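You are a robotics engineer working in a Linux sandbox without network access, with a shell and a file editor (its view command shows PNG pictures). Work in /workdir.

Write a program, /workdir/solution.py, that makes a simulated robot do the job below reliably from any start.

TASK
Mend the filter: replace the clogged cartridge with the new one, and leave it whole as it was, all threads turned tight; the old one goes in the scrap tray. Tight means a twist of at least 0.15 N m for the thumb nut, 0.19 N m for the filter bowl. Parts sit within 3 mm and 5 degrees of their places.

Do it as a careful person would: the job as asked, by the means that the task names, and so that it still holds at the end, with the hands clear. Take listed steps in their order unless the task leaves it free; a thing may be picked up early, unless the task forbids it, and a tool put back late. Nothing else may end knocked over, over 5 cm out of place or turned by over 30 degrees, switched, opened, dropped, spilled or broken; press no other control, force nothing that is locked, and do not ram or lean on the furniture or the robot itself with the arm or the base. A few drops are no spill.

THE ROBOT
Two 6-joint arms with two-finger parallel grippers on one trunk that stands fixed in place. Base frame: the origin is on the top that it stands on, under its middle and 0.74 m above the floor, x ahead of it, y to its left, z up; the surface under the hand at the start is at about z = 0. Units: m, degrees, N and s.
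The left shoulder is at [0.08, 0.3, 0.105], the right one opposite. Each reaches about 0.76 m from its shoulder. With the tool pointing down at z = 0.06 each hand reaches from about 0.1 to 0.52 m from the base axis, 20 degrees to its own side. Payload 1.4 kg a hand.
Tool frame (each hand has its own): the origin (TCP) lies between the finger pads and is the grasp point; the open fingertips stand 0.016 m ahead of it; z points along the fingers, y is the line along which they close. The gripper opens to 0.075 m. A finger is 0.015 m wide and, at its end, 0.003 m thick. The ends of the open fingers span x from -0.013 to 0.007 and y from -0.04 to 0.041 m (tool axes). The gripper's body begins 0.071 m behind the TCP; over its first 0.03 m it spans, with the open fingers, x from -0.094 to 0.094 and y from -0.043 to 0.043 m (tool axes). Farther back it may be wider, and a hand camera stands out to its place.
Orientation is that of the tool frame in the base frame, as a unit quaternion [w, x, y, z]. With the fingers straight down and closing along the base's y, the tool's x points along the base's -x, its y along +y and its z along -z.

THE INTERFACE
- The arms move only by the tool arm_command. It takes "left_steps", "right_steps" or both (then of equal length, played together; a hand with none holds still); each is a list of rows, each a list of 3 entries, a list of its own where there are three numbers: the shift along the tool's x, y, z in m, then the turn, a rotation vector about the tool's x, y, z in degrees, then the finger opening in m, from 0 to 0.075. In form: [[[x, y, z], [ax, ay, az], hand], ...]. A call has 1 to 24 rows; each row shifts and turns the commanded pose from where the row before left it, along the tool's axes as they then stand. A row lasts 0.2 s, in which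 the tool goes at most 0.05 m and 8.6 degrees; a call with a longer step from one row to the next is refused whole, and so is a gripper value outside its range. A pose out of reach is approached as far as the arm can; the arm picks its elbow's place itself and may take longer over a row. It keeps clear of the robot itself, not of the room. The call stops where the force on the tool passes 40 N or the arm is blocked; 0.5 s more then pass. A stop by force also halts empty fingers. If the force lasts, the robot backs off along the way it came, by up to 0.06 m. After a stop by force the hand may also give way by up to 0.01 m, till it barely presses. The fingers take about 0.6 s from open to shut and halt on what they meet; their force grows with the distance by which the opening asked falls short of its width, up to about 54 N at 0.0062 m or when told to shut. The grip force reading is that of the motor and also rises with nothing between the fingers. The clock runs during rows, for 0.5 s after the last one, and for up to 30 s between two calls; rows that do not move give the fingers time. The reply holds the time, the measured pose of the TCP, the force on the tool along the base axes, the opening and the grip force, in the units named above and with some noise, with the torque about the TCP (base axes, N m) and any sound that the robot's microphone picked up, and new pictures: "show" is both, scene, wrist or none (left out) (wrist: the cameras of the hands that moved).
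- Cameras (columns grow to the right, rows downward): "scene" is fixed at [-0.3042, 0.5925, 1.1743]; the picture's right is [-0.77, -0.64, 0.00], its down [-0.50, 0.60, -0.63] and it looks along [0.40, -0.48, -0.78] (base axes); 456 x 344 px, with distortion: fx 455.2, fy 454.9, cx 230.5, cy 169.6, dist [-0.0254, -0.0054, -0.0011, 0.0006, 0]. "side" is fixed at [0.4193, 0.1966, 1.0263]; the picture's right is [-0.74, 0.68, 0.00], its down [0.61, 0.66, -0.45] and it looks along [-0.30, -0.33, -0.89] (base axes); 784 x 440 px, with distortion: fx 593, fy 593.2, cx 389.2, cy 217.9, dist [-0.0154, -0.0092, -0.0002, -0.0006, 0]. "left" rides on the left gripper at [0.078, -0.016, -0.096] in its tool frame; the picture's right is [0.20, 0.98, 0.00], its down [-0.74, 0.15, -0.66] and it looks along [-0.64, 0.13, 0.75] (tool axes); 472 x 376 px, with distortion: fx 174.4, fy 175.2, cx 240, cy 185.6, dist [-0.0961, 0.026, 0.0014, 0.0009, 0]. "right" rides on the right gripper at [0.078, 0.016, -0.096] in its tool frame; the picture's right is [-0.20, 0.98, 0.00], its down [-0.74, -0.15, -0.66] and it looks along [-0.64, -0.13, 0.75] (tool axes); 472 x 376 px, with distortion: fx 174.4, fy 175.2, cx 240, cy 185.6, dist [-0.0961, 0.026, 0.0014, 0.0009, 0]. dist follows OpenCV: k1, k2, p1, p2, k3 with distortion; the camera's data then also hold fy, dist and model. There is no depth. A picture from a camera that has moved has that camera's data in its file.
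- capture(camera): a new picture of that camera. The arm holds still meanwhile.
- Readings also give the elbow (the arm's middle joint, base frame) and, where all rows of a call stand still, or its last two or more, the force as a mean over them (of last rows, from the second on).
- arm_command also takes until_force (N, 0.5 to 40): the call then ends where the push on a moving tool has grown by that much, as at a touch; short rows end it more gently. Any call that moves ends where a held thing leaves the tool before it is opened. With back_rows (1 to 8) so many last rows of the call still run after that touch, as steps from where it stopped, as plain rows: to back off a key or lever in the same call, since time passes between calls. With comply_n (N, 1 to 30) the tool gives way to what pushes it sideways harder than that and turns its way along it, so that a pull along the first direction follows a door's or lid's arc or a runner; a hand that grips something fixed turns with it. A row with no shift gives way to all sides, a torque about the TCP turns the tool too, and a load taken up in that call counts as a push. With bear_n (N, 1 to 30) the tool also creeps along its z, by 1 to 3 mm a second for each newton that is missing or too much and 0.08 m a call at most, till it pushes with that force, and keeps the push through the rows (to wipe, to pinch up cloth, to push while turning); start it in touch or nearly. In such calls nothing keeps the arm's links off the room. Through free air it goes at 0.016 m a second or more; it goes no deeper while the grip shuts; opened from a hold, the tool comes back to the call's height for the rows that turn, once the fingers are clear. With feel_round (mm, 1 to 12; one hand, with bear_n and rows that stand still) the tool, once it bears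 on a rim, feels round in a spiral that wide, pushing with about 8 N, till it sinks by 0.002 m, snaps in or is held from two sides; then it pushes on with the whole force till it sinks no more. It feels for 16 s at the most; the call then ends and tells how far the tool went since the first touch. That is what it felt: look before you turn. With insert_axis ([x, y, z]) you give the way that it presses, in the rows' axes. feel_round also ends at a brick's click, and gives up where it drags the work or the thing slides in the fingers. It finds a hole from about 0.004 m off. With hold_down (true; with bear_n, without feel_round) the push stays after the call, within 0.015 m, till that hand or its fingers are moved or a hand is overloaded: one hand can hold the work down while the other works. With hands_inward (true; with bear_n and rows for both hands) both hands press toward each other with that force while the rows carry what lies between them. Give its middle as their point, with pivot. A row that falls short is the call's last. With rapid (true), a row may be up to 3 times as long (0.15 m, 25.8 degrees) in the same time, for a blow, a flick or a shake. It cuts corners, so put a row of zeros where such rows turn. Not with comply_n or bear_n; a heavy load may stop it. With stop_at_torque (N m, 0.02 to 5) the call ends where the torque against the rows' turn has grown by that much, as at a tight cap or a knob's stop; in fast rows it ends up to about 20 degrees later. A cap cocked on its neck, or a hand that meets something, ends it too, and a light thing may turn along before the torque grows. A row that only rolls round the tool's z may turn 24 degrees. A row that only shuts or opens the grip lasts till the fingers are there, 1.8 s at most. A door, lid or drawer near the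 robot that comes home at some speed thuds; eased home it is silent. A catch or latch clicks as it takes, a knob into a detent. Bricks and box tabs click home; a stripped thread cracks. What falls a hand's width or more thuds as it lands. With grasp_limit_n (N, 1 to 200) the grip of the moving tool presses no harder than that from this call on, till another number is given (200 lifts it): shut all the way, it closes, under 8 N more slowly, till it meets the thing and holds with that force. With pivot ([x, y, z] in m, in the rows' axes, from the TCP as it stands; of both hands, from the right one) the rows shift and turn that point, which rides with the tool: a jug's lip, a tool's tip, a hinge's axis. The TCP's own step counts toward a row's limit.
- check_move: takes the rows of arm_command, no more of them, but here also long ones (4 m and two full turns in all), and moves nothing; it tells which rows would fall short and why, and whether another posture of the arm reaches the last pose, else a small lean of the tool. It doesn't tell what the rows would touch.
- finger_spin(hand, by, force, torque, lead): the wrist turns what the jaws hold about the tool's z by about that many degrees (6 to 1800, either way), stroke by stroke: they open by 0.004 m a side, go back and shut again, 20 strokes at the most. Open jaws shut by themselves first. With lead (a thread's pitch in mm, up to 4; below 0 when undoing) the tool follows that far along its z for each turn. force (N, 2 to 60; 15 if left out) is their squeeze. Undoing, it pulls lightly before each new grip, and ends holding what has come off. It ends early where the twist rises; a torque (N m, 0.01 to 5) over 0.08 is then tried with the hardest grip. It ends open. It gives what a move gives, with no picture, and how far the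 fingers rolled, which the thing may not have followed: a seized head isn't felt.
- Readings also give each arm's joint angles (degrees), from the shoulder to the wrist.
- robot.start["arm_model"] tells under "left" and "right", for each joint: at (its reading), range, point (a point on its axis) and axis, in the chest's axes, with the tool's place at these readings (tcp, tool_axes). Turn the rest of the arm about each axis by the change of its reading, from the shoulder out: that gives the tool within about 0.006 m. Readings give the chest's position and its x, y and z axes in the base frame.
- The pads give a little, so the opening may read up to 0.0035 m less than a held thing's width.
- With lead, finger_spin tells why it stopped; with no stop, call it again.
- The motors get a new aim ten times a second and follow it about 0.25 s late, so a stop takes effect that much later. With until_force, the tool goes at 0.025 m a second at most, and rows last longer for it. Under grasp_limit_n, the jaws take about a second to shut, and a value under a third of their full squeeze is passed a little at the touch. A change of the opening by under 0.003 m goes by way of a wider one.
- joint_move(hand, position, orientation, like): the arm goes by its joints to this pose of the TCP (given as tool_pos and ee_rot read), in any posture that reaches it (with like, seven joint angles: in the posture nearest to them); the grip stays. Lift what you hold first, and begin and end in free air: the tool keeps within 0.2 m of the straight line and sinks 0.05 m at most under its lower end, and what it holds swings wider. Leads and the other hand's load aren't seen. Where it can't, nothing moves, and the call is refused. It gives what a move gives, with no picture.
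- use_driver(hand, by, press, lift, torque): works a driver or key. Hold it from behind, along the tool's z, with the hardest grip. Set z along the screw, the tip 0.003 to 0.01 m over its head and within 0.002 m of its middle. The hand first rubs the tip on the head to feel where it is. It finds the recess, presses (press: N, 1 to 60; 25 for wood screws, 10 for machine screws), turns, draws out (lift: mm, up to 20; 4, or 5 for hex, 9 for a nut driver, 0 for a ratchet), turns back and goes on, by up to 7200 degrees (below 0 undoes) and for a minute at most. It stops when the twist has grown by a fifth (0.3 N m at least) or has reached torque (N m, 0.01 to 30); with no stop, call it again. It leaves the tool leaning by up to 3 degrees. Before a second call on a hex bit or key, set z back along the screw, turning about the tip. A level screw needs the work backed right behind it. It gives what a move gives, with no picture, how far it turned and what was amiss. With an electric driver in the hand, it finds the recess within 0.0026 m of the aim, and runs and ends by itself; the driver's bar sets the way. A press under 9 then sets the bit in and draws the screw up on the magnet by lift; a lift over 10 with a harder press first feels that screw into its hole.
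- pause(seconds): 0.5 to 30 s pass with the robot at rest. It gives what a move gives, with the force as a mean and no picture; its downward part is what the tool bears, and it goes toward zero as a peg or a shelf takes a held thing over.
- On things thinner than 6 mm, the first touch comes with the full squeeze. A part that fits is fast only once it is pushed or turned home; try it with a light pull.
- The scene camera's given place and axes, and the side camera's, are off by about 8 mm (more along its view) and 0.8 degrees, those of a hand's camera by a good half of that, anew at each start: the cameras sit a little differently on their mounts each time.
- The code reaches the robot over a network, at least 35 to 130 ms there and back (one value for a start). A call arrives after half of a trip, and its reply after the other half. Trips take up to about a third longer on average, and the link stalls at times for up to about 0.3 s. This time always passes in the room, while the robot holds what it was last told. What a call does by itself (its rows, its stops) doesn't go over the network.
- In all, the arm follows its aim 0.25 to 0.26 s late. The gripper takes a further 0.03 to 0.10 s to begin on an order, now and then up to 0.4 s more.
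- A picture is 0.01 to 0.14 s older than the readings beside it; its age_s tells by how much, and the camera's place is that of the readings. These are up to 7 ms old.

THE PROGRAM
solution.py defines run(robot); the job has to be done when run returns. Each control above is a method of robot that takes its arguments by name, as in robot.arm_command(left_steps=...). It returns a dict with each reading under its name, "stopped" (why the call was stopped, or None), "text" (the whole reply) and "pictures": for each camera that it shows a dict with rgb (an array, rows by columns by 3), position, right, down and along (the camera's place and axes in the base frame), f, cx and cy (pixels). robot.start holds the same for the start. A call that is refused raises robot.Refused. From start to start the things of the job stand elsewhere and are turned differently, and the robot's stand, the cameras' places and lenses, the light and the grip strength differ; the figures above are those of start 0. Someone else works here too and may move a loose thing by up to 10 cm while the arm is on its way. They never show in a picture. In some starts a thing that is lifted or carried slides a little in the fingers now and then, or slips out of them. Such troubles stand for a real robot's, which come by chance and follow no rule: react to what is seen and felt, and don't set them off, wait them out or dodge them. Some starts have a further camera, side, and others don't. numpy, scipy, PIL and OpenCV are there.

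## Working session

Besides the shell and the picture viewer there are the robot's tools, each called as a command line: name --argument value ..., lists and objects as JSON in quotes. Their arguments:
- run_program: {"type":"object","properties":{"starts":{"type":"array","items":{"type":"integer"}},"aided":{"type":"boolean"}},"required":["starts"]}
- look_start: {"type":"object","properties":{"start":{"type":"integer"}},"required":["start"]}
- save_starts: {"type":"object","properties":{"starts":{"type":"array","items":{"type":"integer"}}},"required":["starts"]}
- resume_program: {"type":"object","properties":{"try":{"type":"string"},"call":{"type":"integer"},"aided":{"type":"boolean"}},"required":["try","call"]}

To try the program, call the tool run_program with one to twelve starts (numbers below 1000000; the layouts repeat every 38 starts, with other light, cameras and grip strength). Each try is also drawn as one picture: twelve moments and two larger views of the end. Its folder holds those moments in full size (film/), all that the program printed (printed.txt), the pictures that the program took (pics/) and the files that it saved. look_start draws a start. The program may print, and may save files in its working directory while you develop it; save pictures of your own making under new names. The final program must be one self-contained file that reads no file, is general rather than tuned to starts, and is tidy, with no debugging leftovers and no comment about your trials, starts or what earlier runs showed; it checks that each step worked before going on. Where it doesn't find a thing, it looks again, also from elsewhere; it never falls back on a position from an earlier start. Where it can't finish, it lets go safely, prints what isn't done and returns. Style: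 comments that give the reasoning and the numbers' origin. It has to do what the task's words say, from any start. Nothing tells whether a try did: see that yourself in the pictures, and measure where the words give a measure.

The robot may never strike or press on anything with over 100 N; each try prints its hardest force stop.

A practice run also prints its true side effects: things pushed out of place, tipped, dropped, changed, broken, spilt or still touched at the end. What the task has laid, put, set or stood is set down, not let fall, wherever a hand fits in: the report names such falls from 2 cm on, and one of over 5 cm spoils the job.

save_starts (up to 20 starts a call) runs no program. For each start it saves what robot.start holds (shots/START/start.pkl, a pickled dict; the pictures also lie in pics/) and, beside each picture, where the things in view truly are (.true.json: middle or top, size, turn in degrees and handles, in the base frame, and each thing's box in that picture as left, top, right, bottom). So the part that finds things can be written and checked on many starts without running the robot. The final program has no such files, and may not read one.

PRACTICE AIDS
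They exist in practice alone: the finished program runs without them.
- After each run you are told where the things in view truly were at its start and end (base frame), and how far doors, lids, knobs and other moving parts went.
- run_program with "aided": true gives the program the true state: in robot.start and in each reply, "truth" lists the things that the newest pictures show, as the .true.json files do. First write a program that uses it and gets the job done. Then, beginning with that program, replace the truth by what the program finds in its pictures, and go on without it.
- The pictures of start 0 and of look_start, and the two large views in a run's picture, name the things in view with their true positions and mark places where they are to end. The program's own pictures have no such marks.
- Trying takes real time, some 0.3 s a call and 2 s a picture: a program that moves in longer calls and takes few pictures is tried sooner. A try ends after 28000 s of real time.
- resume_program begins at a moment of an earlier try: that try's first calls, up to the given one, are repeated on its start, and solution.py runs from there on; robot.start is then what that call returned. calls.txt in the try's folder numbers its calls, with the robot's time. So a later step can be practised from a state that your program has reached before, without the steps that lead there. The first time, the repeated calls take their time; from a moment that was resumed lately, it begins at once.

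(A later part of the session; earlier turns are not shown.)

```bash
cd /workdir; python3 -c "
import numpy, scipy, cv2, PIL; print(numpy.__version__, scipy.__version__, cv2.__version__, PIL.__version__)"; python3 -c "import matplotlib" ; python3 -c "import sklearn"; python3 -c "import torch"; which gcc g++ cc
python3 - <<'E'
import json,pickle,os,numpy as np
for s in range(38):
    d=pickle.load(open(f'shots/{s}/start.pkl','rb'))
    T={}
    for c in d['pictures']:
        for t in json.load(open(f'shots/{s}/pics/000_{c}.true.json'))['things']:
            T[t['name']]=t
    print(s,list(d['pictures']), np.round(d['pictures']['scene']['position'],2), d['pictures']['scene']['rgb'].shape, round(d['pictures']['scene']['f']), d['pictures']['left']['rgb'].shape, round(d['pictures']['left']['f']), d['left_tool_pos'], d['right_tool_pos'], d['chest position'])
    for n,t in T.items():
        if n=='scrap':continue
        print('    ',n,t.get('centre'),t['size'],t['yaw'],t.get('foot_top_z'))
E
```

```text
2.3.5 1.16.1 4.12.0 12.3.0
0 ['scene', 'right', 'left', 'side'] [-0.3   0.59  1.17] (344, 456, 3) 455 (376, 472, 3) 174 [0.399, 0.2961, 0.1126] [0.3984, -0.2965, 0.1198] [0.0, 0.0, 0.1048]
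     cartridge [0.235, -0.317, 0.022] [0.03, 0.03, 0.044] 94.0 [0.0, 0.044]
     thumb nut [0.27, -0.1, 0.103] [0.027, 0.027, 0.014] -90.0 [0.096, 0.11]
     filter bowl [0.27, -0.1, 0.084] [0.055, 0.055, 0.084] -90.0 [0.042, 0.126]
     clogged cartridge [0.27, -0.1, 0.074] [0.03, 0.03, 0.044] -90.0 [0.052, 0.096]
     leaflet [0.499, -0.218, 0.133] [0.42, 0.193, 0.265] -90.0 [0.0, 0.265]
     dust mask [0.65, 0.4, 0.032] [0.122, 0.116, 0.063] -70.0 [0.0, 0.063]
     scrap tray [0.159, 0.061, 0.018] [0.16, 0.12, 0.035] -125.0 [0.0, 0.035]
1 ['scene', 'right', 'left', 'side'] [ 0.15 -0.5   0.85] (344, 456, 3) 397 (376, 472, 3) 174 [0.3088, 0.2966, 0.1148] [0.3985, -0.2968, 0.1175] [0.0, -0.0001, 0.1051]
     cartridge [0.337, 0.106, 0.022] [0.03, 0.03, 0.044] 2.0 [0.0, 0.044]
     thumb nut [0.22, 0.05, 0.103] [0.027, 0.027, 0.014] -90.0 [0.096, 0.11]
     filter bowl [0.22, 0.05, 0.084] [0.055, 0.055, 0.084] -90.0 [0.042, 0.126]
     clogged cartridge [0.22, 0.05, 0.074] [0.03, 0.03, 0.044] -90.0 [0.052, 0.096]
     scrap tray [0.221, 0.242, 0.018] [0.16, 0.12, 0.035] -85.0 [0.0, 0.035]
     leaflet [0.537, 0.106, 0.133] [0.42, 0.193, 0.265] -71.0 [0.0, 0.265]
     dust mask [0.6, 0.55, 0.032] [0.122, 0.116, 0.063] -70.0 [0.0, 0.063]
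2 ['scene', 'right', 'left', 'side'] [-0.03 -0.41  0.86] (344, 456, 3) 447 (376, 472, 3) 174 [0.3978, 0.2967, 0.1187] [0.3951, -0.2966, 0.1257] [0.0001, -0.0, 0.1049]
     cartridge [0.147, -0.226, 0.022] [0.03, 0.03, 0.044] -3.0 [0.0, 0.044]
     thumb nut [0.27, -0.1, 0.103] [0.027, 0.027, 0.014] -90.0 [0.096, 0.11]
     filter bowl [0.27, -0.1, 0.084] [0.055, 0.055, 0.084] -90.0 [0.042, 0.126]
     clogged cartridge [0.27, -0.1, 0.074] [0.03, 0.03, 0.044] -90.0 [0.052, 0.096]
     scrap tray [0.224, 0.168, 0.018] [0.16, 0.12, 0.035] -107.0 [0.0, 0.035]
     leaflet [0.547, -0.076, 0.133] [0.42, 0.193, 0.265] -102.0 [0.0, 0.265]
     dust mask [0.65, 0.4, 0.032] [0.122, 0.116, 0.063] -70.0 [0.0, 0.063]
3 ['scene', 'right', 'left', 'side'] [-0.55 -0.52  0.89] (344, 456, 3) 455 (376, 472, 3) 174 [0.3978, 0.296, 0.1157] [0.3953, -0.2964, 0.1231] [0.0, -0.0001, 0.1051]
     cartridge [0.236, -0.211, 0.022] [0.03, 0.03, 0.044] 38.0 [0.0, 0.044]
     thumb nut [0.22, -0.05, 0.103] [0.027, 0.027, 0.014] -90.0 [0.096, 0.11]
     filter bowl [0.22, -0.05, 0.084] [0.055, 0.055, 0.084] -90.0 [0.042, 0.126]
     clogged cartridge [0.22, -0.05, 0.074] [0.03, 0.03, 0.044] -90.0 [0.052, 0.096]
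     scrap tray [0.244, 0.186, 0.018] [0.16, 0.12, 0.035] -102.0 [0.0, 0.035]
     dust mask [0.6, 0.45, 0.032] [0.122, 0.116, 0.063] -70.0 [0.0, 0.063]
     leaflet [0.542, -0.009, 0.133] [0.42, 0.193, 0.265] -101.0 [0.0, 0.265]
4 ['scene', 'right', 'left', 'side'] [-0.01  0.53  0.82] (344, 456, 3) 369 (376, 472, 3) 174 [0.3989, 0.2958, 0.102] [0.3987, -0.2963, 0.1188] [0.0, 0.0, 0.105]
     cartridge [0.3, -0.207, 0.022] [0.03, 0.03, 0.044] 0.0 [0.0, 0.044]
     thumb nut [0.27, 0.0, 0.103] [0.027, 0.027, 0.014] -90.0 [0.096, 0.11]
     filter bowl [0.27, 0.0, 0.084] [0.055, 0.055, 0.084] -90.0 [0.042, 0.126]
     clogged cartridge [0.27, 0.0, 0.074] [0.03, 0.03, 0.044] -90.0 [0.052, 0.096]
     scrap tray [0.225, 0.252, 0.018] [0.16, 0.12, 0.035] -100.0 [0.0, 0.035]
     leaflet [0.539, -0.114, 0.133] [0.42, 0.193, 0.265] -98.0 [0.0, 0.265]
     dust mask [0.65, 0.5, 0.032] [0.122, 0.116, 0.063] -70.0 [0.0, 0.063]
5 ['scene', 'right', 'left', 'side'] [-0.14 -0.48  0.9 ] (344, 456, 3) 450 (376, 472, 3) 174 [0.3882, 0.2199, 0.1246] [0.396, -0.2967, 0.1248] [0.0001, 0.0, 0.1051]
     cartridge [0.022, -0.121, 0.022] [0.03, 0.03, 0.044] 113.0 [0.0, 0.044]
     thumb nut [0.17, -0.05, 0.103] [0.027, 0.027, 0.014] -90.0 [0.096, 0.11]
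     filter bowl [0.17, -0.05, 0.084] [0.055, 0.055, 0.084] -90.0 [0.042, 0.126]
     clogged cartridge [0.17, -0.05, 0.074] [0.03, 0.03, 0.044] -90.0 [0.052, 0.096]
     leaflet [0.498, 0.072, 0.133] [0.42, 0.193, 0.265] -87.0 [0.0, 0.265]
     scrap tray [0.233, 0.195, 0.018] [0.16, 0.12, 0.035] -116.0 [0.0, 0.035]
     dust mask [0.55, 0.45, 0.032] [0.122, 0.116, 0.063] -70.0 [0.0, 0.063]
6 ['scene', 'right', 'left', 'side'] [-0.17  0.15  0.96] (344, 456, 3) 366 (376, 472, 3) 174 [0.3989, 0.2962, 0.114] [0.396, -0.2971, 0.1214] [-0.0, -0.0001, 0.105]
     cartridge [0.242, -0.028, 0.022] [0.03, 0.03, 0.044] 179.0 [0.0, 0.044]
     thumb nut [0.332, 0.163, 0.103] [0.027, 0.027, 0.014] -135.0 [0.096, 0.11]
     filter bowl [0.332, 0.163, 0.084] [0.055, 0.055, 0.084] -135.0 [0.042, 0.126]
     clogged cartridge [0.332, 0.163, 0.074] [0.03, 0.03, 0.044] -135.0 [0.052, 0.096]
     scrap tray [0.467, 0.41, 0.018] [0.16, 0.12, 0.035] -170.0 [0.0, 0.035]
     leaflet [0.5, -0.011, 0.133] [0.42, 0.193, 0.265] -130.0 [0.0, 0.265]
7 ['scene', 'right', 'left', 'side'] [-0.37  0.38  0.77] (344, 456, 3) 455 (376, 472, 3) 174 [0.3938, 0.2965, 0.1127] [0.3989, -0.2963, 0.1184] [0.0002, -0.0, 0.1051]
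     cartridge [0.142, -0.194, 0.022] [0.03, 0.03, 0.044] 19.0 [0.0, 0.044]
     thumb nut [0.27, 0.0, 0.103] [0.027, 0.027, 0.014] -90.0 [0.096, 0.11]
     filter bowl [0.27, 0.0, 0.084] [0.055, 0.055, 0.084] -90.0 [0.042, 0.126]
     clogged cartridge [0.27, 0.0, 0.074] [0.03, 0.03, 0.044] -90.0 [0.052, 0.096]
     scrap tray [0.25, 0.205, 0.018] [0.16, 0.12, 0.035] -116.0 [0.0, 0.035]
     leaflet [0.607, -0.109, 0.133] [0.42, 0.193, 0.265] -78.0 [0.0, 0.265]
     dust mask [0.65, 0.5, 0.032] [0.122, 0.116, 0.063] -70.0 [0.0, 0.063]
8 ['scene', 'right', 'left', 'side'] [-0.13 -0.94  1.37] (344, 456, 3) 455 (376, 472, 3) 174 [0.3987, 0.2963, 0.1114] [0.3987, -0.2959, 0.1193] [0.0003, 0.0, 0.1049]
     cartridge [0.326, -0.225, 0.022] [0.03, 0.03, 0.044] 179.0 [0.0, 0.044]
     thumb nut [0.27, 0.0, 0.103] [0.027, 0.027, 0.014] -90.0 [0.096, 0.11]
     filter bowl [0.27, 0.0, 0.084] [0.055, 0.055, 0.084] -90.0 [0.042, 0.126]
     clogged cartridge [0.27, 0.0, 0.074] [0.03, 0.03, 0.044] -90.0 [0.052, 0.096]
     scrap tray [0.349, 0.197, 0.018] [0.16, 0.12, 0.035] -87.0 [0.0, 0.035]
     leaflet [0.57, 0.042, 0.133] [0.42, 0.193, 0.265] -77.0 [0.0, 0.265]
     dust mask [0.65, 0.5, 0.032] [0.122, 0.116, 0.063] -70.0 [0.0, 0.063]
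9 ['scene', 'right', 'left', 'side'] [-0.11 -0.39  0.85] (344, 456, 3) 455 (376, 472, 3) 174 [0.3972, 0.2966, 0.1124] [0.3983, -0.2961, 0.1188] [-0.0001, -0.0001, 0.105]
     cartridge [0.331, -0.176, 0.022] [0.03, 0.03, 0.044] -61.0 [0.0, 0.044]
     thumb nut [0.27, 0.0, 0.103] [0.027, 0.027, 0.014] -90.0 [0.096, 0.11]
     filter bowl [0.27, 0.0, 0.084] [0.055, 0.055, 0.084] -90.0 [0.042, 0.126]
     clogged cartridge [0.27, 0.0, 0.074] [0.03, 0.03, 0.044] -90.0 [0.052, 0.096]
     scrap tray [0.252, 0.239, 0.018] [0.16, 0.12, 0.035] -118.0 [0.0, 0.035]
     leaflet [0.56, 0.116, 0.133] [0.42, 0.193, 0.265] -103.0 [0.0, 0.265]
     dust mask [0.65, 0.5, 0.032] [0.122, 0.116, 0.063] -70.0 [0.0, 0.063]
10 ['scene', 'right', 'left', 'side'] [-0.03 -0.54  1.18] (344, 456, 3) 455 (376, 472, 3) 174 [0.3988, 0.2961, 0.1097] [0.3981, -0.2963, 0.1224] [-0.0, 0.0, 0.105]
     cartridge [0.168, 0.106, 0.022] [0.03, 0.03, 0.044] 171.0 [0.0, 0.044]
     thumb nut [0.332, 0.163, 0.103] [0.027, 0.027, 0.014] -135.0 [0.096, 0.11]
     filter bowl [0.332, 0.163, 0.084] [0.055, 0.055, 0.084] -135.0 [0.042, 0.126]
     clogged cartridge [0.332, 0.163, 0.074] [0.03, 0.03, 0.044] -135.0 [0.052, 0.096]
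     scrap tray [0.403, 0.369, 0.018] [0.16, 0.12, 0.035] -126.0 [0.0, 0.035]
     leaflet [0.525, -0.023, 0.133] [0.42, 0.193, 0.265] -123.0 [0.0, 0.265]
11 ['scene', 'right', 'left', 'side'] [-0.21  0.4   0.74] (344, 456, 3) 455 (376, 472, 3) 174 [0.3952, 0.2974, 0.1167] [0.3981, -0.2965, 0.1195] [-0.0001, -0.0001, 0.1052]
     cartridge [0.352, -0.163, 0.022] [0.03, 0.03, 0.044] 107.0 [0.0, 0.044]
     thumb nut [0.27, 0.0, 0.103] [0.027, 0.027, 0.014] -90.0 [0.096, 0.11]
     filter bowl [0.27, 0.0, 0.084] [0.055, 0.055, 0.084] -90.0 [0.042, 0.126]
     clogged cartridge [0.27, 0.0, 0.074] [0.03, 0.03, 0.044] -90.0 [0.052, 0.096]
     scrap tray [0.281, 0.205, 0.018] [0.16, 0.12, 0.035] -113.0 [0.0, 0.035]
     leaflet [0.546, -0.028, 0.133] [0.42, 0.193, 0.265] -73.0 [0.0, 0.265]
     dust mask [0.65, 0.5, 0.032] [0.122, 0.116, 0.063] -70.0 [0.0, 0.063]
12 ['scene', 'right', 'left', 'side'] [-0.21 -0.16  0.85] (344, 456, 3) 455 (376, 472, 3) 174 [0.398, 0.2962, 0.1129] [0.4009, -0.3001, 0.1194] [0.0, -0.0002, 0.1049]
     cartridge [0.271, 0.021, 0.022] [0.03, 0.03, 0.044] 77.0 [0.0, 0.044]
     thumb nut [0.332, 0.163, 0.103] [0.027, 0.027, 0.014] -135.0 [0.096, 0.11]
     filter bowl [0.332, 0.163, 0.084] [0.055, 0.055, 0.084] -135.0 [0.042, 0.126]
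     clogged cartridge [0.332, 0.163, 0.074] [0.03, 0.03, 0.044] -135.0 [0.052, 0.096]
     scrap tray [0.458, 0.418, 0.018] [0.16, 0.12, 0.035] -157.0 [0.0, 0.035]
     leaflet [0.5, -0.039, 0.133] [0.42, 0.193, 0.265] -123.0 [0.0, 0.265]
13 ['scene', 'right', 'left', 'side'] [-0.96  1.41  1.28] (344, 456, 3) 455 (376, 472, 3) 174 [0.3987, 0.2964, 0.1121] [0.399, -0.2961, 0.1188] [-0.0, -0.0002, 0.1049]
     cartridge [0.244, -0.188, 0.022] [0.03, 0.03, 0.044] 156.0 [0.0, 0.044]
     thumb nut [0.27, 0.0, 0.103] [0.027, 0.027, 0.014] -90.0 [0.096, 0.11]
     filter bowl [0.27, 0.0, 0.084] [0.055, 0.055, 0.084] -90.0 [0.042, 0.126]
     clogged cartridge [0.27, 0.0, 0.074] [0.03, 0.03, 0.044] -90.0 [0.052, 0.096]
     scrap tray [0.241, 0.279, 0.018] [0.16, 0.12, 0.035] -113.0 [0.0, 0.035]
     leaflet [0.511, -0.01, 0.133] [0.42, 0.193, 0.265] -89.0 [0.0, 0.265]
     dust mask [0.65, 0.5, 0.032] [0.122, 0.116, 0.063] -70.0 [0.0, 0.063]
14 ['scene', 'right', 'left', 'side'] [-0.62  0.67  0.79] (344, 456, 3) 455 (376, 472, 3) 174 [0.3061, 0.2969, 0.134] [0.399, -0.2966, 0.119] [0.0001, -0.0001, 0.1052]
     cartridge [0.321, -0.244, 0.022] [0.03, 0.03, 0.044] 154.0 [0.0, 0.044]
     thumb nut [0.22, -0.05, 0.103] [0.027, 0.027, 0.014] -90.0 [0.096, 0.11]
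     filter bowl [0.22, -0.05, 0.084] [0.055, 0.055, 0.084] -90.0 [0.042, 0.126]
     clogged cartridge [0.22, -0.05, 0.074] [0.03, 0.03, 0.044] -90.0 [0.052, 0.096]
     scrap tray [0.177, 0.145, 0.018] [0.16, 0.12, 0.035] -96.0 [0.0, 0.035]
     leaflet [0.444, 0.09, 0.133] [0.42, 0.193, 0.265] -85.0 [0.0, 0.265]
     dust mask [0.6, 0.45, 0.032] [0.122, 0.116, 0.063] -70.0 [0.0, 0.063]
15 ['scene', 'right', 'left', 'side'] [-0.19 -0.41  0.79] (344, 456, 3) 455 (376, 472, 3) 174 [0.3991, 0.2966, 0.1116] [0.3979, -0.2964, 0.1199] [-0.0001, -0.0, 0.1049]
     cartridge [0.269, -0.13, 0.022] [0.03, 0.03, 0.044] -21.0 [0.0, 0.044]
     thumb nut [0.27, 0.0, 0.103] [0.027, 0.027, 0.014] -90.0 [0.096, 0.11]
     filter bowl [0.27, 0.0, 0.084] [0.055, 0.055, 0.084] -90.0 [0.042, 0.126]
     clogged cartridge [0.27, 0.0, 0.074] [0.03, 0.03, 0.044] -90.0 [0.052, 0.096]
     scrap tray [0.22, 0.228, 0.018] [0.16, 0.12, 0.035] -60.0 [0.0, 0.035]
     leaflet [0.543, -0.008, 0.133] [0.42, 0.193, 0.265] -100.0 [0.0, 0.265]
     dust mask [0.65, 0.5, 0.032] [0.122, 0.116, 0.063] -70.0 [0.0, 0.063]
16 ['scene', 'right', 'left', 'side'] [-0.55  0.59  0.98] (344, 456, 3) 455 (376, 472, 3) 174 [0.3977, 0.2959, 0.1122] [0.3991, -0.2963, 0.1191] [0.0001, -0.0002, 0.105]
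     cartridge [0.241, -0.305, 0.022] [0.03, 0.03, 0.044] 44.0 [0.0, 0.044]
     thumb nut [0.27, -0.1, 0.103] [0.027, 0.027, 0.014] -90.0 [0.096, 0.11]
     filter bowl [0.27, -0.1, 0.084] [0.055, 0.055, 0.084] -90.0 [0.042, 0.126]
     clogged cartridge [0.27, -0.1, 0.074] [0.03, 0.03, 0.044] -90.0 [0.052, 0.096]
     leaflet [0.546, -0.218, 0.133] [0.42, 0.193, 0.265] -74.0 [0.0, 0.265]
     dust mask [0.65, 0.4, 0.032] [0.122, 0.116, 0.063] -70.0 [0.0, 0.063]
     scrap tray [0.19, 0.117, 0.018] [0.16, 0.12, 0.035] -125.0 [0.0, 0.035]
17 ['scene', 'right', 'left', 'side'] [-0.43  0.51  1.11] (344, 456, 3) 455 (376, 472, 3) 174 [0.3979, 0.2962, 0.1126] [0.3986, -0.2966, 0.1192] [0.0, -0.0002, 0.105]
     cartridge [0.272, -0.224, 0.022] [0.03, 0.03, 0.044] -127.0 [0.0, 0.044]
     thumb nut [0.22, -0.05, 0.103] [0.027, 0.027, 0.014] -90.0 [0.096, 0.11]
     filter bowl [0.22, -0.05, 0.084] [0.055, 0.055, 0.084] -90.0 [0.042, 0.126]
     clogged cartridge [0.22, -0.05, 0.074] [0.03, 0.03, 0.044] -90.0 [0.052, 0.096]
     leaflet [0.482, -0.135, 0.133] [0.42, 0.193, 0.265] -76.0 [0.0, 0.265]
     scrap tray [0.231, 0.216, 0.018] [0.16, 0.12, 0.035] -104.0 [0.0, 0.035]
     dust mask [0.6, 0.45, 0.032] [0.122, 0.116, 0.063] -70.0 [0.0, 0.063]
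18 ['scene', 'right', 'left', 'side'] [0.4  0.95 0.68] (344, 456, 3) 370 (376, 472, 3) 174 [0.3992, 0.2963, 0.1072] [0.3958, -0.2969, 0.1255] [0.0001, -0.0001, 0.105]
     cartridge [0.19, 0.076, 0.022] [0.03, 0.03, 0.044] -11.0 [0.0, 0.044]
     thumb nut [0.332, 0.163, 0.103] [0.027, 0.027, 0.014] -135.0 [0.096, 0.11]
     filter bowl [0.332, 0.163, 0.084] [0.055, 0.055, 0.084] -135.0 [0.042, 0.126]
     clogged cartridge [0.332, 0.163, 0.074] [0.03, 0.03, 0.044] -135.0 [0.052, 0.096]
     scrap tray [0.422, 0.394, 0.018] [0.16, 0.12, 0.035] -115.0 [0.0, 0.035]
     leaflet [0.519, 0.011, 0.133] [0.42, 0.193, 0.265] -124.0 [0.0, 0.265]
19 ['scene', 'right', 'left', 'side'] [-0.12  0.91  0.83] (344, 456, 3) 455 (376, 472, 3) 174 [0.3984, 0.2965, 0.111] [0.3993, -0.2963, 0.1176] [0.0001, -0.0, 0.1051]
     cartridge [0.187, -0.184, 0.022] [0.03, 0.03, 0.044] 116.0 [0.0, 0.044]
     thumb nut [0.22, 0.0, 0.103] [0.027, 0.027, 0.014] -90.0 [0.096, 0.11]
     filter bowl [0.22, 0.0, 0.084] [0.055, 0.055, 0.084] -90.0 [0.042, 0.126]
     clogged cartridge [0.22, 0.0, 0.074] [0.03, 0.03, 0.044] -90.0 [0.052, 0.096]
     scrap tray [0.305, 0.201, 0.018] [0.16, 0.12, 0.035] -63.0 [0.0, 0.035]
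     dust mask [0.6, 0.5, 0.032] [0.122, 0.116, 0.063] -70.0 [0.0, 0.063]
     leaflet [0.566, 0.011, 0.133] [0.42, 0.193, 0.265] -79.0 [0.0, 0.265]
20 ['scene', 'right', 'left', 'side'] [-0.01  0.48  0.84] (344, 456, 3) 448 (376, 472, 3) 174 [0.3977, 0.2966, 0.1141] [0.3974, -0.2966, 0.1215] [0.0001, 0.0, 0.105]
     cartridge [0.341, -0.183, 0.022] [0.03, 0.03, 0.044] -13.0 [0.0, 0.044]
     thumb nut [0.27, -0.05, 0.103] [0.027, 0.027, 0.014] -90.0 [0.096, 0.11]
     filter bowl [0.27, -0.05, 0.084] [0.055, 0.055, 0.084] -90.0 [0.042, 0.126]
     clogged cartridge [0.27, -0.05, 0.074] [0.03, 0.03, 0.044] -90.0 [0.052, 0.096]
     leaflet [0.585, -0.124, 0.133] [0.42, 0.193, 0.265] -105.0 [0.0, 0.265]
     dust mask [0.65, 0.45, 0.032] [0.122, 0.116, 0.063] -70.0 [0.0, 0.063]
     scrap tray [0.139, 0.11, 0.018] [0.16, 0.12, 0.035] -73.0 [0.0, 0.035]
21 ['scene', 'right', 'left', 'side'] [-0.07 -0.45  0.85] (344, 456, 3) 455 (376, 472, 3) 174 [0.3972, 0.2967, 0.1183] [0.3993, -0.2961, 0.1187] [-0.0001, 0.0, 0.105]
     cartridge [0.31, 0.092, 0.022] [0.03, 0.03, 0.044] -130.0 [0.0, 0.044]
     thumb nut [0.22, 0.1, 0.103] [0.027, 0.027, 0.014] -90.0 [0.096, 0.11]
     filter bowl [0.22, 0.1, 0.084] [0.055, 0.055, 0.084] -90.0 [0.042, 0.126]
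     clogged cartridge [0.22, 0.1, 0.074] [0.03, 0.03, 0.044] -90.0 [0.052, 0.096]
     scrap tray [0.225, 0.367, 0.018] [0.16, 0.12, 0.035] -54.0 [0.0, 0.035]
     leaflet [0.553, 0.105, 0.133] [0.42, 0.193, 0.265] -83.0 [0.0, 0.265]
     dust mask [0.6, 0.6, 0.032] [0.122, 0.116, 0.063] -70.0 [0.0, 0.063]
22 ['scene', 'right', 'left', 'side'] [-0.29  0.48  0.69] (344, 456, 3) 436 (376, 472, 3) 174 [0.397, 0.2961, 0.114] [0.3884, -0.2204, 0.1202] [-0.0, -0.0, 0.1048]
     cartridge [0.298, -0.382, 0.022] [0.03, 0.03, 0.044] 23.0 [0.0, 0.044]
     thumb nut [0.27, -0.1, 0.103] [0.027, 0.027, 0.014] -90.0 [0.096, 0.11]
     filter bowl [0.27, -0.1, 0.084] [0.055, 0.055, 0.084] -90.0 [0.042, 0.126]
     clogged cartridge [0.27, -0.1, 0.074] [0.03, 0.03, 0.044] -90.0 [0.052, 0.096]
     leaflet [0.495, -0.236, 0.133] [0.42, 0.193, 0.265] -96.0 [0.0, 0.265]
     scrap tray [0.212, 0.182, 0.018] [0.16, 0.12, 0.035] -69.0 [0.0, 0.035]
     dust mask [0.65, 0.4, 0.032] [0.122, 0.116, 0.063] -70.0 [0.0, 0.063]
23 ['scene', 'right', 'left', 'side'] [-0.15 -0.77  1.  ] (344, 456, 3) 455 (376, 472, 3) 174 [0.3978, 0.2964, 0.1026] [0.3997, -0.2968, 0.1169] [0.0001, 0.0001, 0.105]
     cartridge [0.242, -0.241, 0.022] [0.03, 0.03, 0.044] 34.0 [0.0, 0.044]
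     thumb nut [0.27, 0.0, 0.103] [0.027, 0.027, 0.014] -90.0 [0.096, 0.11]
     filter bowl [0.27, 0.0, 0.084] [0.055, 0.055, 0.084] -90.0 [0.042, 0.126]
     clogged cartridge [0.27, 0.0, 0.074] [0.03, 0.03, 0.044] -90.0 [0.052, 0.096]
     scrap tray [0.249, 0.254, 0.018] [0.16, 0.12, 0.035] -97.0 [0.0, 0.035]
     leaflet [0.599, 0.12, 0.133] [0.42, 0.193, 0.265] -92.0 [0.0, 0.265]
     dust mask [0.65, 0.5, 0.032] [0.122, 0.116, 0.063] -70.0 [0.0, 0.063]
24 ['scene', 'right', 'left', 'side'] [-0.67  0.24  0.96] (344, 456, 3) 455 (376, 472, 3) 174 [0.3973, 0.2961, 0.1099] [0.4, -0.2966, 0.1169] [0.0001, -0.0001, 0.105]
     cartridge [0.228, 0.047, 0.022] [0.03, 0.03, 0.044] -106.0 [0.0, 0.044]
     thumb nut [0.332, 0.163, 0.103] [0.027, 0.027, 0.014] -135.0 [0.096, 0.11]
     filter bowl [0.332, 0.163, 0.084] [0.055, 0.055, 0.084] -135.0 [0.042, 0.126]
     clogged cartridge [0.332, 0.163, 0.074] [0.03, 0.03, 0.044] -135.0 [0.052, 0.096]
     scrap tray [0.426, 0.407, 0.018] [0.16, 0.12, 0.035] -117.0 [0.0, 0.035]
     leaflet [0.498, -0.022, 0.133] [0.42, 0.193, 0.265] -139.0 [0.0, 0.265]
25 ['scene', 'right', 'left', 'side'] [-0.34  0.71  1.04] (344, 456, 3) 455 (376, 472, 3) 174 [0.3946, 0.2962, 0.1212] [0.3959, -0.2967, 0.1251] [0.0001, 0.0, 0.105]
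     cartridge [0.134, -0.209, 0.022] [0.03, 0.03, 0.044] -48.0 [0.0, 0.044]
     thumb nut [0.27, -0.1, 0.103] [0.027, 0.027, 0.014] -90.0 [0.096, 0.11]
     filter bowl [0.27, -0.1, 0.084] [0.055, 0.055, 0.084] -90.0 [0.042, 0.126]
     clogged cartridge [0.27, -0.1, 0.074] [0.03, 0.03, 0.044] -90.0 [0.052, 0.096]
     dust mask [0.65, 0.4, 0.032] [0.122, 0.116, 0.063] -70.0 [0.0, 0.063]
     scrap tray [0.199, 0.114, 0.018] [0.16, 0.12, 0.035] -109.0 [0.0, 0.035]
     leaflet [0.6, -0.087, 0.133] [0.42, 0.193, 0.265] -89.0 [0.0, 0.265]
26 ['scene', 'right', 'left', 'side'] [-0.62  0.57  0.84] (344, 456, 3) 455 (376, 472, 3) 174 [0.3985, 0.2969, 0.1127] [0.398, -0.2965, 0.1196] [0.0002, 0.0003, 0.105]
     cartridge [0.191, -0.086, 0.022] [0.03, 0.03, 0.044] -91.0 [0.0, 0.044]
     thumb nut [0.27, 0.0, 0.103] [0.027, 0.027, 0.014] -90.0 [0.096, 0.11]
     filter bowl [0.27, 0.0, 0.084] [0.055, 0.055, 0.084] -90.0 [0.042, 0.126]
     clogged cartridge [0.27, 0.0, 0.074] [0.03, 0.03, 0.044] -90.0 [0.052, 0.096]
     scrap tray [0.256, 0.238, 0.018] [0.16, 0.12, 0.035] -89.0 [0.0, 0.035]
     leaflet [0.529, -0.061, 0.133] [0.42, 0.193, 0.265] -77.0 [0.0, 0.265]
     dust mask [0.65, 0.5, 0.032] [0.122, 0.116, 0.063] -70.0 [0.0, 0.063]
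27 ['scene', 'right', 'left', 'side'] [-0.09  0.4   0.89] (344, 456, 3) 455 (376, 472, 3) 174 [0.3991, 0.2962, 0.1195] [0.306, -0.2969, 0.1259] [-0.0001, -0.0002, 0.105]
     cartridge [0.198, -0.207, 0.022] [0.03, 0.03, 0.044] -77.0 [0.0, 0.044]
     thumb nut [0.22, -0.05, 0.103] [0.027, 0.027, 0.014] -90.0 [0.096, 0.11]
     filter bowl [0.22, -0.05, 0.084] [0.055, 0.055, 0.084] -90.0 [0.042, 0.126]
     clogged cartridge [0.22, -0.05, 0.074] [0.03, 0.03, 0.044] -90.0 [0.052, 0.096]
     leaflet [0.411, -0.166, 0.133] [0.42, 0.193, 0.265] -93.0 [0.0, 0.265]
     scrap tray [0.218, 0.164, 0.018] [0.16, 0.12, 0.035] -98.0 [0.0, 0.035]
     dust mask [0.6, 0.45, 0.032] [0.122, 0.116, 0.063] -70.0 [0.0, 0.063]
28 ['scene', 'right', 'left', 'side'] [-0.29 -0.51  0.62] (344, 456, 3) 453 (376, 472, 3) 174 [0.3983, 0.2966, 0.1121] [0.3982, -0.2964, 0.1187] [-0.0001, -0.0001, 0.1052]
     cartridge [0.121, -0.134, 0.022] [0.03, 0.03, 0.044] -98.0 [0.0, 0.044]
     thumb nut [0.27, 0.0, 0.103] [0.027, 0.027, 0.014] -90.0 [0.096, 0.11]
     filter bowl [0.27, 0.0, 0.084] [0.055, 0.055, 0.084] -90.0 [0.042, 0.126]
     clogged cartridge [0.27, 0.0, 0.074] [0.03, 0.03, 0.044] -90.0 [0.052, 0.096]
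     scrap tray [0.307, 0.185, 0.018] [0.16, 0.12, 0.035] -94.0 [0.0, 0.035]
     leaflet [0.568, -0.078, 0.133] [0.42, 0.193, 0.265] -105.0 [0.0, 0.265]
     dust mask [0.65, 0.5, 0.032] [0.122, 0.116, 0.063] -70.0 [0.0, 0.063]
29 ['scene', 'right', 'left', 'side'] [-0.19  0.59  0.64] (344, 456, 3) 426 (376, 472, 3) 174 [0.3978, 0.2959, 0.1129] [0.3879, -0.2206, 0.1199] [0.0001, 0.0001, 0.105]
     cartridge [0.255, -0.241, 0.022] [0.03, 0.03, 0.044] -88.0 [0.0, 0.044]
     thumb nut [0.27, -0.1, 0.103] [0.027, 0.027, 0.014] -90.0 [0.096, 0.11]
     filter bowl [0.27, -0.1, 0.084] [0.055, 0.055, 0.084] -90.0 [0.042, 0.126]
     clogged cartridge [0.27, -0.1, 0.074] [0.03, 0.03, 0.044] -90.0 [0.052, 0.096]
     leaflet [0.483, -0.077, 0.133] [0.42, 0.193, 0.265] -89.0 [0.0, 0.265]
     scrap tray [0.229, 0.169, 0.018] [0.16, 0.12, 0.035] -79.0 [0.0, 0.035]
     dust mask [0.65, 0.4, 0.032] [0.122, 0.116, 0.063] -70.0 [0.0, 0.063]
30 ['scene', 'right', 'left', 'side'] [-0.55 -0.53  0.9 ] (344, 456, 3) 455 (376, 472, 3) 174 [0.3973, 0.296, 0.1183] [0.3958, -0.2966, 0.1256] [-0.0002, -0.0001, 0.1049]
     cartridge [0.266, -0.191, 0.022] [0.03, 0.03, 0.044] -174.0 [0.0, 0.044]
     thumb nut [0.27, 0.05, 0.103] [0.027, 0.027, 0.014] -90.0 [0.096, 0.11]
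     filter bowl [0.27, 0.05, 0.084] [0.055, 0.055, 0.084] -90.0 [0.042, 0.126]
     clogged cartridge [0.27, 0.05, 0.074] [0.03, 0.03, 0.044] -90.0 [0.052, 0.096]
     scrap tray [0.254, 0.31, 0.018] [0.16, 0.12, 0.035] -107.0 [0.0, 0.035]
     leaflet [0.568, -0.034, 0.133] [0.42, 0.193, 0.265] -107.0 [0.0, 0.265]
     dust mask [0.65, 0.55, 0.032] [0.122, 0.116, 0.063] -70.0 [0.0, 0.063]
31 ['scene', 'right', 'left', 'side'] [-0.14 -0.41  0.87] (344, 456, 3) 455 (376, 472, 3) 174 [0.397, 0.2968, 0.1117] [0.3985, -0.2964, 0.1192] [-0.0, -0.0001, 0.105]
     cartridge [0.227, -0.102, 0.022] [0.03, 0.03, 0.044] 174.0 [0.0, 0.044]
     thumb nut [0.17, 0.05, 0.103] [0.027, 0.027, 0.014] -90.0 [0.096, 0.11]
     filter bowl [0.17, 0.05, 0.084] [0.055, 0.055, 0.084] -90.0 [0.042, 0.126]
     clogged cartridge [0.17, 0.05, 0.074] [0.03, 0.03, 0.044] -90.0 [0.052, 0.096]
     scrap tray [0.25, 0.322, 0.018] [0.16, 0.12, 0.035] -89.0 [0.0, 0.035]
     dust mask [0.55, 0.55, 0.032] [0.122, 0.116, 0.063] -70.0 [0.0, 0.063]
     leaflet [0.512, 0.005, 0.133] [0.42, 0.193, 0.265] -82.0 [0.0, 0.265]
32 ['scene', 'right', 'left', 'side'] [-0.02  0.39  0.84] (344, 456, 3) 433 (376, 472, 3) 174 [0.3968, 0.297, 0.1122] [0.3985, -0.2966, 0.1191] [0.0001, -0.0, 0.1051]
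     cartridge [0.262, -0.191, 0.022] [0.03, 0.03, 0.044] 10.0 [0.0, 0.044]
     thumb nut [0.27, -0.05, 0.103] [0.027, 0.027, 0.014] -90.0 [0.096, 0.11]
     filter bowl [0.27, -0.05, 0.084] [0.055, 0.055, 0.084] -90.0 [0.042, 0.126]
     clogged cartridge [0.27, -0.05, 0.074] [0.03, 0.03, 0.044] -90.0 [0.052, 0.096]
     scrap tray [0.225, 0.132, 0.018] [0.16, 0.12, 0.035] -89.0 [0.0, 0.035]
     dust mask [0.65, 0.45, 0.032] [0.122, 0.116, 0.063] -70.0 [0.0, 0.063]
     leaflet [0.613, -0.039, 0.133] [0.42, 0.193, 0.265] -96.0 [0.0, 0.265]
33 ['scene', 'right', 'left', 'side'] [-0.16 -0.34  0.87] (344, 456, 3) 361 (376, 472, 3) 174 [0.3979, 0.2971, 0.1107] [0.3998, -0.2959, 0.1192] [-0.0001, -0.0001, 0.105]
     cartridge [0.14, -0.177, 0.022] [0.03, 0.03, 0.044] 53.0 [0.0, 0.044]
     thumb nut [0.27, 0.0, 0.103] [0.027, 0.027, 0.014] -90.0 [0.096, 0.11]
     filter bowl [0.27, 0.0, 0.084] [0.055, 0.055, 0.084] -90.0 [0.042, 0.126]
     clogged cartridge [0.27, 0.0, 0.074] [0.03, 0.03, 0.044] -90.0 [0.052, 0.096]
     scrap tray [0.377, 0.23, 0.018] [0.16, 0.12, 0.035] -69.0 [0.0, 0.035]
     dust mask [0.65, 0.5, 0.032] [0.122, 0.116, 0.063] -70.0 [0.0, 0.063]
     leaflet [0.593, 0.001, 0.133] [0.42, 0.193, 0.265] -94.0 [0.0, 0.265]
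34 ['scene', 'right', 'left', 'side'] [-0.18  0.47  0.86] (344, 456, 3) 455 (376, 472, 3) 174 [0.3993, 0.2973, 0.1008] [0.3958, -0.2968, 0.1259] [-0.0, 0.0001, 0.1051]
     cartridge [0.149, -0.124, 0.022] [0.03, 0.03, 0.044] -156.0 [0.0, 0.044]
     thumb nut [0.27, 0.0, 0.103] [0.027, 0.027, 0.014] -90.0 [0.096, 0.11]
     filter bowl [0.27, 0.0, 0.084] [0.055, 0.055, 0.084] -90.0 [0.042, 0.126]
     clogged cartridge [0.27, 0.0, 0.074] [0.03, 0.03, 0.044] -90.0 [0.052, 0.096]
     scrap tray [0.243, 0.208, 0.018] [0.16, 0.12, 0.035] -70.0 [0.0, 0.035]
     leaflet [0.597, -0.116, 0.133] [0.42, 0.193, 0.265] -78.0 [0.0, 0.265]
     dust mask [0.65, 0.5, 0.032] [0.122, 0.116, 0.063] -70.0 [0.0, 0.063]
35 ['scene', 'right', 'left', 'side'] [-0.13 -0.53  0.74] (344, 456, 3) 448 (376, 472, 3) 174 [0.3973, 0.2965, 0.1063] [0.3995, -0.2965, 0.1165] [0.0, 0.0, 0.1048]
     cartridge [0.355, 0.047, 0.022] [0.03, 0.03, 0.044] -70.0 [0.0, 0.044]
     thumb nut [0.22, 0.05, 0.103] [0.027, 0.027, 0.014] -90.0 [0.096, 0.11]
     filter bowl [0.22, 0.05, 0.084] [0.055, 0.055, 0.084] -90.0 [0.042, 0.126]
     clogged cartridge [0.22, 0.05, 0.074] [0.03, 0.03, 0.044] -90.0 [0.052, 0.096]
     scrap tray [0.314, 0.224, 0.018] [0.16, 0.12, 0.035] -104.0 [0.0, 0.035]
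     leaflet [0.564, 0.09, 0.133] [0.42, 0.193, 0.265] -102.0 [0.0, 0.265]
     dust mask [0.6, 0.55, 0.032] [0.122, 0.116, 0.063] -70.0 [0.0, 0.063]
36 ['scene', 'right', 'left', 'side'] [0.17 0.52 0.87] (344, 456, 3) 367 (376, 472, 3) 174 [0.3977, 0.2962, 0.1131] [0.3984, -0.2962, 0.1194] [0.0003, -0.0001, 0.1051]
     cartridge [0.349, -0.353, 0.022] [0.03, 0.03, 0.044] -13.0 [0.0, 0.044]
     thumb nut [0.27, -0.2, 0.103] [0.027, 0.027, 0.014] -90.0 [0.096, 0.11]
     filter bowl [0.27, -0.2, 0.084] [0.055, 0.055, 0.084] -90.0 [0.042, 0.126]
     clogged cartridge [0.27, -0.2, 0.074] [0.03, 0.03, 0.044] -90.0 [0.052, 0.096]
     leaflet [0.59, -0.297, 0.133] [0.42, 0.193, 0.265] -109.0 [0.0, 0.265]
     dust mask [0.65, 0.3, 0.032] [0.122, 0.116, 0.063] -70.0 [0.0, 0.063]
     scrap tray [0.17, 0.064, 0.018] [0.16, 0.12, 0.035] -114.0 [0.0, 0.035]
37 ['scene', 'right', 'left', 'side'] [-0.3  -0.24  0.73] (344, 456, 3) 455 (376, 472, 3) 174 [0.3989, 0.296, 0.1122] [0.3981, -0.2962, 0.1196] [-0.0001, 0.0002, 0.105]
     cartridge [0.216, -0.004, 0.022] [0.03, 0.03, 0.044] -20.0 [0.0, 0.044]
     thumb nut [0.332, 0.163, 0.103] [0.027, 0.027, 0.014] -135.0 [0.096, 0.11]
     filter bowl [0.332, 0.163, 0.084] [0.055, 0.055, 0.084] -135.0 [0.042, 0.126]
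     clogged cartridge [0.332, 0.163, 0.074] [0.03, 0.03, 0.044] -135.0 [0.052, 0.096]
     scrap tray [0.381, 0.405, 0.018] [0.16, 0.12, 0.035] -170.0 [0.0, 0.035]
     leaflet [0.589, 0.06, 0.133] [0.42, 0.193, 0.265] -124.0 [0.0, 0.265]Traceback (most recent call last):
  File "<string>", line 1, in <module>
    import matplotlib
ModuleNotFoundError: No module named 'matplotlib'
Traceback (most recent call last):
  File "<string>", line 1, in <module>
    import sklearn
ModuleNotFoundError: No module named 'sklearn'
Traceback (most recent call last):
  File "<string>", line 1, in <module>
    import torch
ModuleNotFoundError: No module named 'torch'
which: no gcc in (/usr/local/sbin:/usr/local/bin:/usr/sbin:/usr/bin:/sbin:/bin)
which: no g++ in (/usr/local/sbin:/usr/local/bin:/usr/sbin:/usr/bin:/sbin:/bin)
which: no cc in (/usr/local/sbin:/usr/local/bin:/usr/sbin:/usr/bin:/sbin:/bin)
```

```bash
cd /workdir; mkdir -p view; python3 - <<'E'
import pickle,numpy as np,cv2
from PIL import Image
def sheet(ims,cols):
    h=max(i.shape[0] for i in ims); w=max(i.shape[1] for i in ims)
    rows=(len(ims)+cols-1)//cols
    S=np.zeros((rows*h,cols*w,3),np.uint8)
    for k,i in enumerate(ims): S[k//cols*h:k//cols*h+i.shape[0],k%cols*w:k%cols*w+i.shape[1]]=i
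    return S
D=[pickle.load(open(f'shots/{s}/start.pkl','rb')) for s in range(38)]
Image.fromarray(sheet([d['pictures']['scene']['rgb'] for d in D[:12]],4)).save('view/scene_a.png')
Image.fromarray(sheet([d['pictures']['side']['rgb'] for d in D[:6]],2)).save('view/side_a.png')
for d in D: 
    p=d['pictures']['side']; print(p['position'],p['f'],p['rgb'].shape,p['dist'], d['pictures']['left']['dist'], d['pictures']['left']['f'],d['pictures']['left']['cx'])
E
```

```text
[0.4193 0.1966 1.0263] 593.0 (440, 784, 3) [-0.0154 -0.0092 -0.0002 -0.0006  0.    ] [-0.0961  0.026   0.0014  0.0009  0.    ] 174.4 240.0
[0.0012 0.0736 0.9973] 540.1 (440, 784, 3) [-0.0154 -0.0092 -0.0002 -0.0006  0.    ] [-0.0961  0.026   0.0014  0.0009  0.    ] 174.4 240.0
[0.0806 0.2532 0.9777] 531.1 (440, 784, 3) [-0.0154 -0.0092 -0.0002 -0.0006  0.    ] [-0.0961  0.026   0.0014  0.0009  0.    ] 174.4 240.0
[0.0691 0.0833 0.9888] 518.6 (440, 784, 3) [-0.0154 -0.0092 -0.0002 -0.0006  0.    ] [-0.0961  0.026   0.0014  0.0009  0.    ] 174.4 240.0
[-0.0275 -0.0697  0.9937] 593.0 (440, 784, 3) [-0.0154 -0.0092 -0.0002 -0.0006  0.    ] [-0.0961  0.026   0.0014  0.0009  0.    ] 174.4 240.0
[-0.3342 -0.0888  1.3562] 593.0 (440, 784, 3) [-0.0154 -0.0092 -0.0002 -0.0006  0.    ] [-0.0961  0.026   0.0014  0.0009  0.    ] 174.4 240.0
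[0.5948 0.3451 1.0948] 566.6 (440, 784, 3) [-0.0154 -0.0092 -0.0002 -0.0006  0.    ] [-0.0961  0.026   0.0014  0.0009  0.    ] 174.4 240.0
[-0.2379  0.079   1.3697] 593.0 (440, 784, 3) [-0.0154 -0.0092 -0.0002 -0.0006  0.    ] [-0.0961  0.026   0.0014  0.0009  0.    ] 174.4 240.0
[ 0.0533 -0.1151  0.9614] 569.8 (440, 784, 3) [-0.0154 -0.0092 -0.0002 -0.0006  0.    ] [-0.0961  0.026   0.0014  0.0009  0.    ] 174.4 240.0
[ 0.3631 -0.3206  1.3445] 593.0 (440, 784, 3) [-0.0154 -0.0092 -0.0002 -0.0006  0.    ] [-0.0961  0.026   0.0014  0.0009  0.    ] 174.4 240.0
[-0.0172  0.3469  1.3937] 593.0 (440, 784, 3) [-0.0154 -0.0092 -0.0002 -0.0006  0.    ] [-0.0961  0.026   0.0014  0.0009  0.    ] 174.4 240.0
[-0.176   0.0437  1.2837] 593.0 (440, 784, 3) [-0.0154 -0.0092 -0.0002 -0.0006  0.    ] [-0.0961  0.026   0.0014  0.0009  0.    ] 174.4 240.0
[0.4984 0.2823 1.1267] 590.8 (440, 784, 3) [-0.0154 -0.0092 -0.0002 -0.0006  0.    ] [-0.0961  0.026   0.0014  0.0009  0.    ] 174.4 240.0
[-0.0447  0.0517  1.3754] 593.0 (440, 784, 3) [-0.0154 -0.0092 -0.0002 -0.0006  0.    ] [-0.0961  0.026   0.0014  0.0009  0.    ] 174.4 240.0
[-0.1056 -0.0494  0.9952] 593.0 (440, 784, 3) [-0.0154 -0.0092 -0.0002 -0.0006  0.    ] [-0.0961  0.026   0.0014  0.0009  0.    ] 174.4 240.0
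[-0.4623  0.945   0.4186] 593.0 (440, 784, 3) [-0.0154 -0.0092 -0.0002 -0.0006  0.    ] [-0.0961  0.026   0.0014  0.0009  0.    ] 174.4 240.0
[0.1586 0.0712 1.1109] 589.1 (440, 784, 3) [-0.0154 -0.0092 -0.0002 -0.0006  0.    ] [-0.0961  0.026   0.0014  0.0009  0.    ] 174.4 240.0
[ 0.0492 -0.0376  1.0514] 593.0 (440, 784, 3) [-0.0154 -0.0092 -0.0002 -0.0006  0.    ] [-0.0961  0.026   0.0014  0.0009  0.    ] 174.4 240.0
[0.0064 0.2048 1.0559] 583.0 (440, 784, 3) [-0.0154 -0.0092 -0.0002 -0.0006  0.    ] [-0.0961  0.026   0.0014  0.0009  0.    ] 174.4 240.0
[ 0.0362 -0.1389  0.9817] 454.9 (440, 784, 3) [-0.0154 -0.0092 -0.0002 -0.0006  0.    ] [-0.0961  0.026   0.0014  0.0009  0.    ] 174.4 240.0
[-0.2091  0.1086  1.2994] 593.0 (440, 784, 3) [-0.0154 -0.0092 -0.0002 -0.0006  0.    ] [-0.0961  0.026   0.0014  0.0009  0.    ] 174.4 240.0
[-0.223   0.2365  1.3504] 593.0 (440, 784, 3) [-0.0154 -0.0092 -0.0002 -0.0006  0.    ] [-0.0961  0.026   0.0014  0.0009  0.    ] 174.4 240.0
[ 0.3402 -0.1554  1.4072] 593.0 (440, 784, 3) [-0.0154 -0.0092 -0.0002 -0.0006  0.    ] [-0.0961  0.026   0.0014  0.0009  0.    ] 174.4 240.0
[0.0958 0.1224 1.0296] 466.6 (440, 784, 3) [-0.0154 -0.0092 -0.0002 -0.0006  0.    ] [-0.0961  0.026   0.0014  0.0009  0.    ] 174.4 240.0
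[0.5288 0.2879 1.1123] 593.0 (440, 784, 3) [-0.0154 -0.0092 -0.0002 -0.0006  0.    ] [-0.0961  0.026   0.0014  0.0009  0.    ] 174.4 240.0
[ 0.0097 -0.2716  1.0131] 470.2 (440, 784, 3) [-0.0154 -0.0092 -0.0002 -0.0006  0.    ] [-0.0961  0.026   0.0014  0.0009  0.    ] 174.4 240.0
[-0.21   -0.1992  1.2972] 593.0 (440, 784, 3) [-0.0154 -0.0092 -0.0002 -0.0006  0.    ] [-0.0961  0.026   0.0014  0.0009  0.    ] 174.4 240.0
[ 0.0821 -0.0237  1.3865] 593.0 (440, 784, 3) [-0.0154 -0.0092 -0.0002 -0.0006  0.    ] [-0.0961  0.026   0.0014  0.0009  0.    ] 174.4 240.0
[-0.0192  0.1398  0.9835] 537.8 (440, 784, 3) [-0.0154 -0.0092 -0.0002 -0.0006  0.    ] [-0.0961  0.026   0.0014  0.0009  0.    ] 174.4 240.0
[-0.0882 -0.0164  0.9626] 593.0 (440, 784, 3) [-0.0154 -0.0092 -0.0002 -0.0006  0.    ] [-0.0961  0.026   0.0014  0.0009  0.    ] 174.4 240.0
[ 4.3370e-01 -2.0000e-04  1.0526e+00] 537.1 (440, 784, 3) [-0.0154 -0.0092 -0.0002 -0.0006  0.    ] [-0.0961  0.026   0.0014  0.0009  0.    ] 174.4 240.0
[-0.0518  0.2593  1.0172] 516.7 (440, 784, 3) [-0.0154 -0.0092 -0.0002 -0.0006  0.    ] [-0.0961  0.026   0.0014  0.0009  0.    ] 174.4 240.0
[ 0.0243 -0.1987  0.9395] 512.9 (440, 784, 3) [-0.0154 -0.0092 -0.0002 -0.0006  0.    ] [-0.0961  0.026   0.0014  0.0009  0.    ] 174.4 240.0
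[0.1125 0.0188 1.3847] 593.0 (440, 784, 3) [-0.0154 -0.0092 -0.0002 -0.0006  0.    ] [-0.0961  0.026   0.0014  0.0009  0.    ] 174.4 240.0
[-0.1833  0.0917  1.3877] 593.0 (440, 784, 3) [-0.0154 -0.0092 -0.0002 -0.0006  0.    ] [-0.0961  0.026   0.0014  0.0009  0.    ] 174.4 240.0
[-0.1747 -0.0623  1.3246] 593.0 (440, 784, 3) [-0.0154 -0.0092 -0.0002 -0.0006  0.    ] [-0.0961  0.026   0.0014  0.0009  0.    ] 174.4 240.0
[ 0.3692 -0.0333  1.0833] 545.7 (440, 784, 3) [-0.0154 -0.0092 -0.0002 -0.0006  0.    ] [-0.0961  0.026   0.0014  0.0009  0.    ] 174.4 240.0
[-0.0129  0.2238  1.0658] 592.3 (440, 784, 3) [-0.0154 -0.0092 -0.0002 -0.0006  0.    ] [-0.0961  0.026   0.0014  0.0009  0.    ] 174.4 240.0
```

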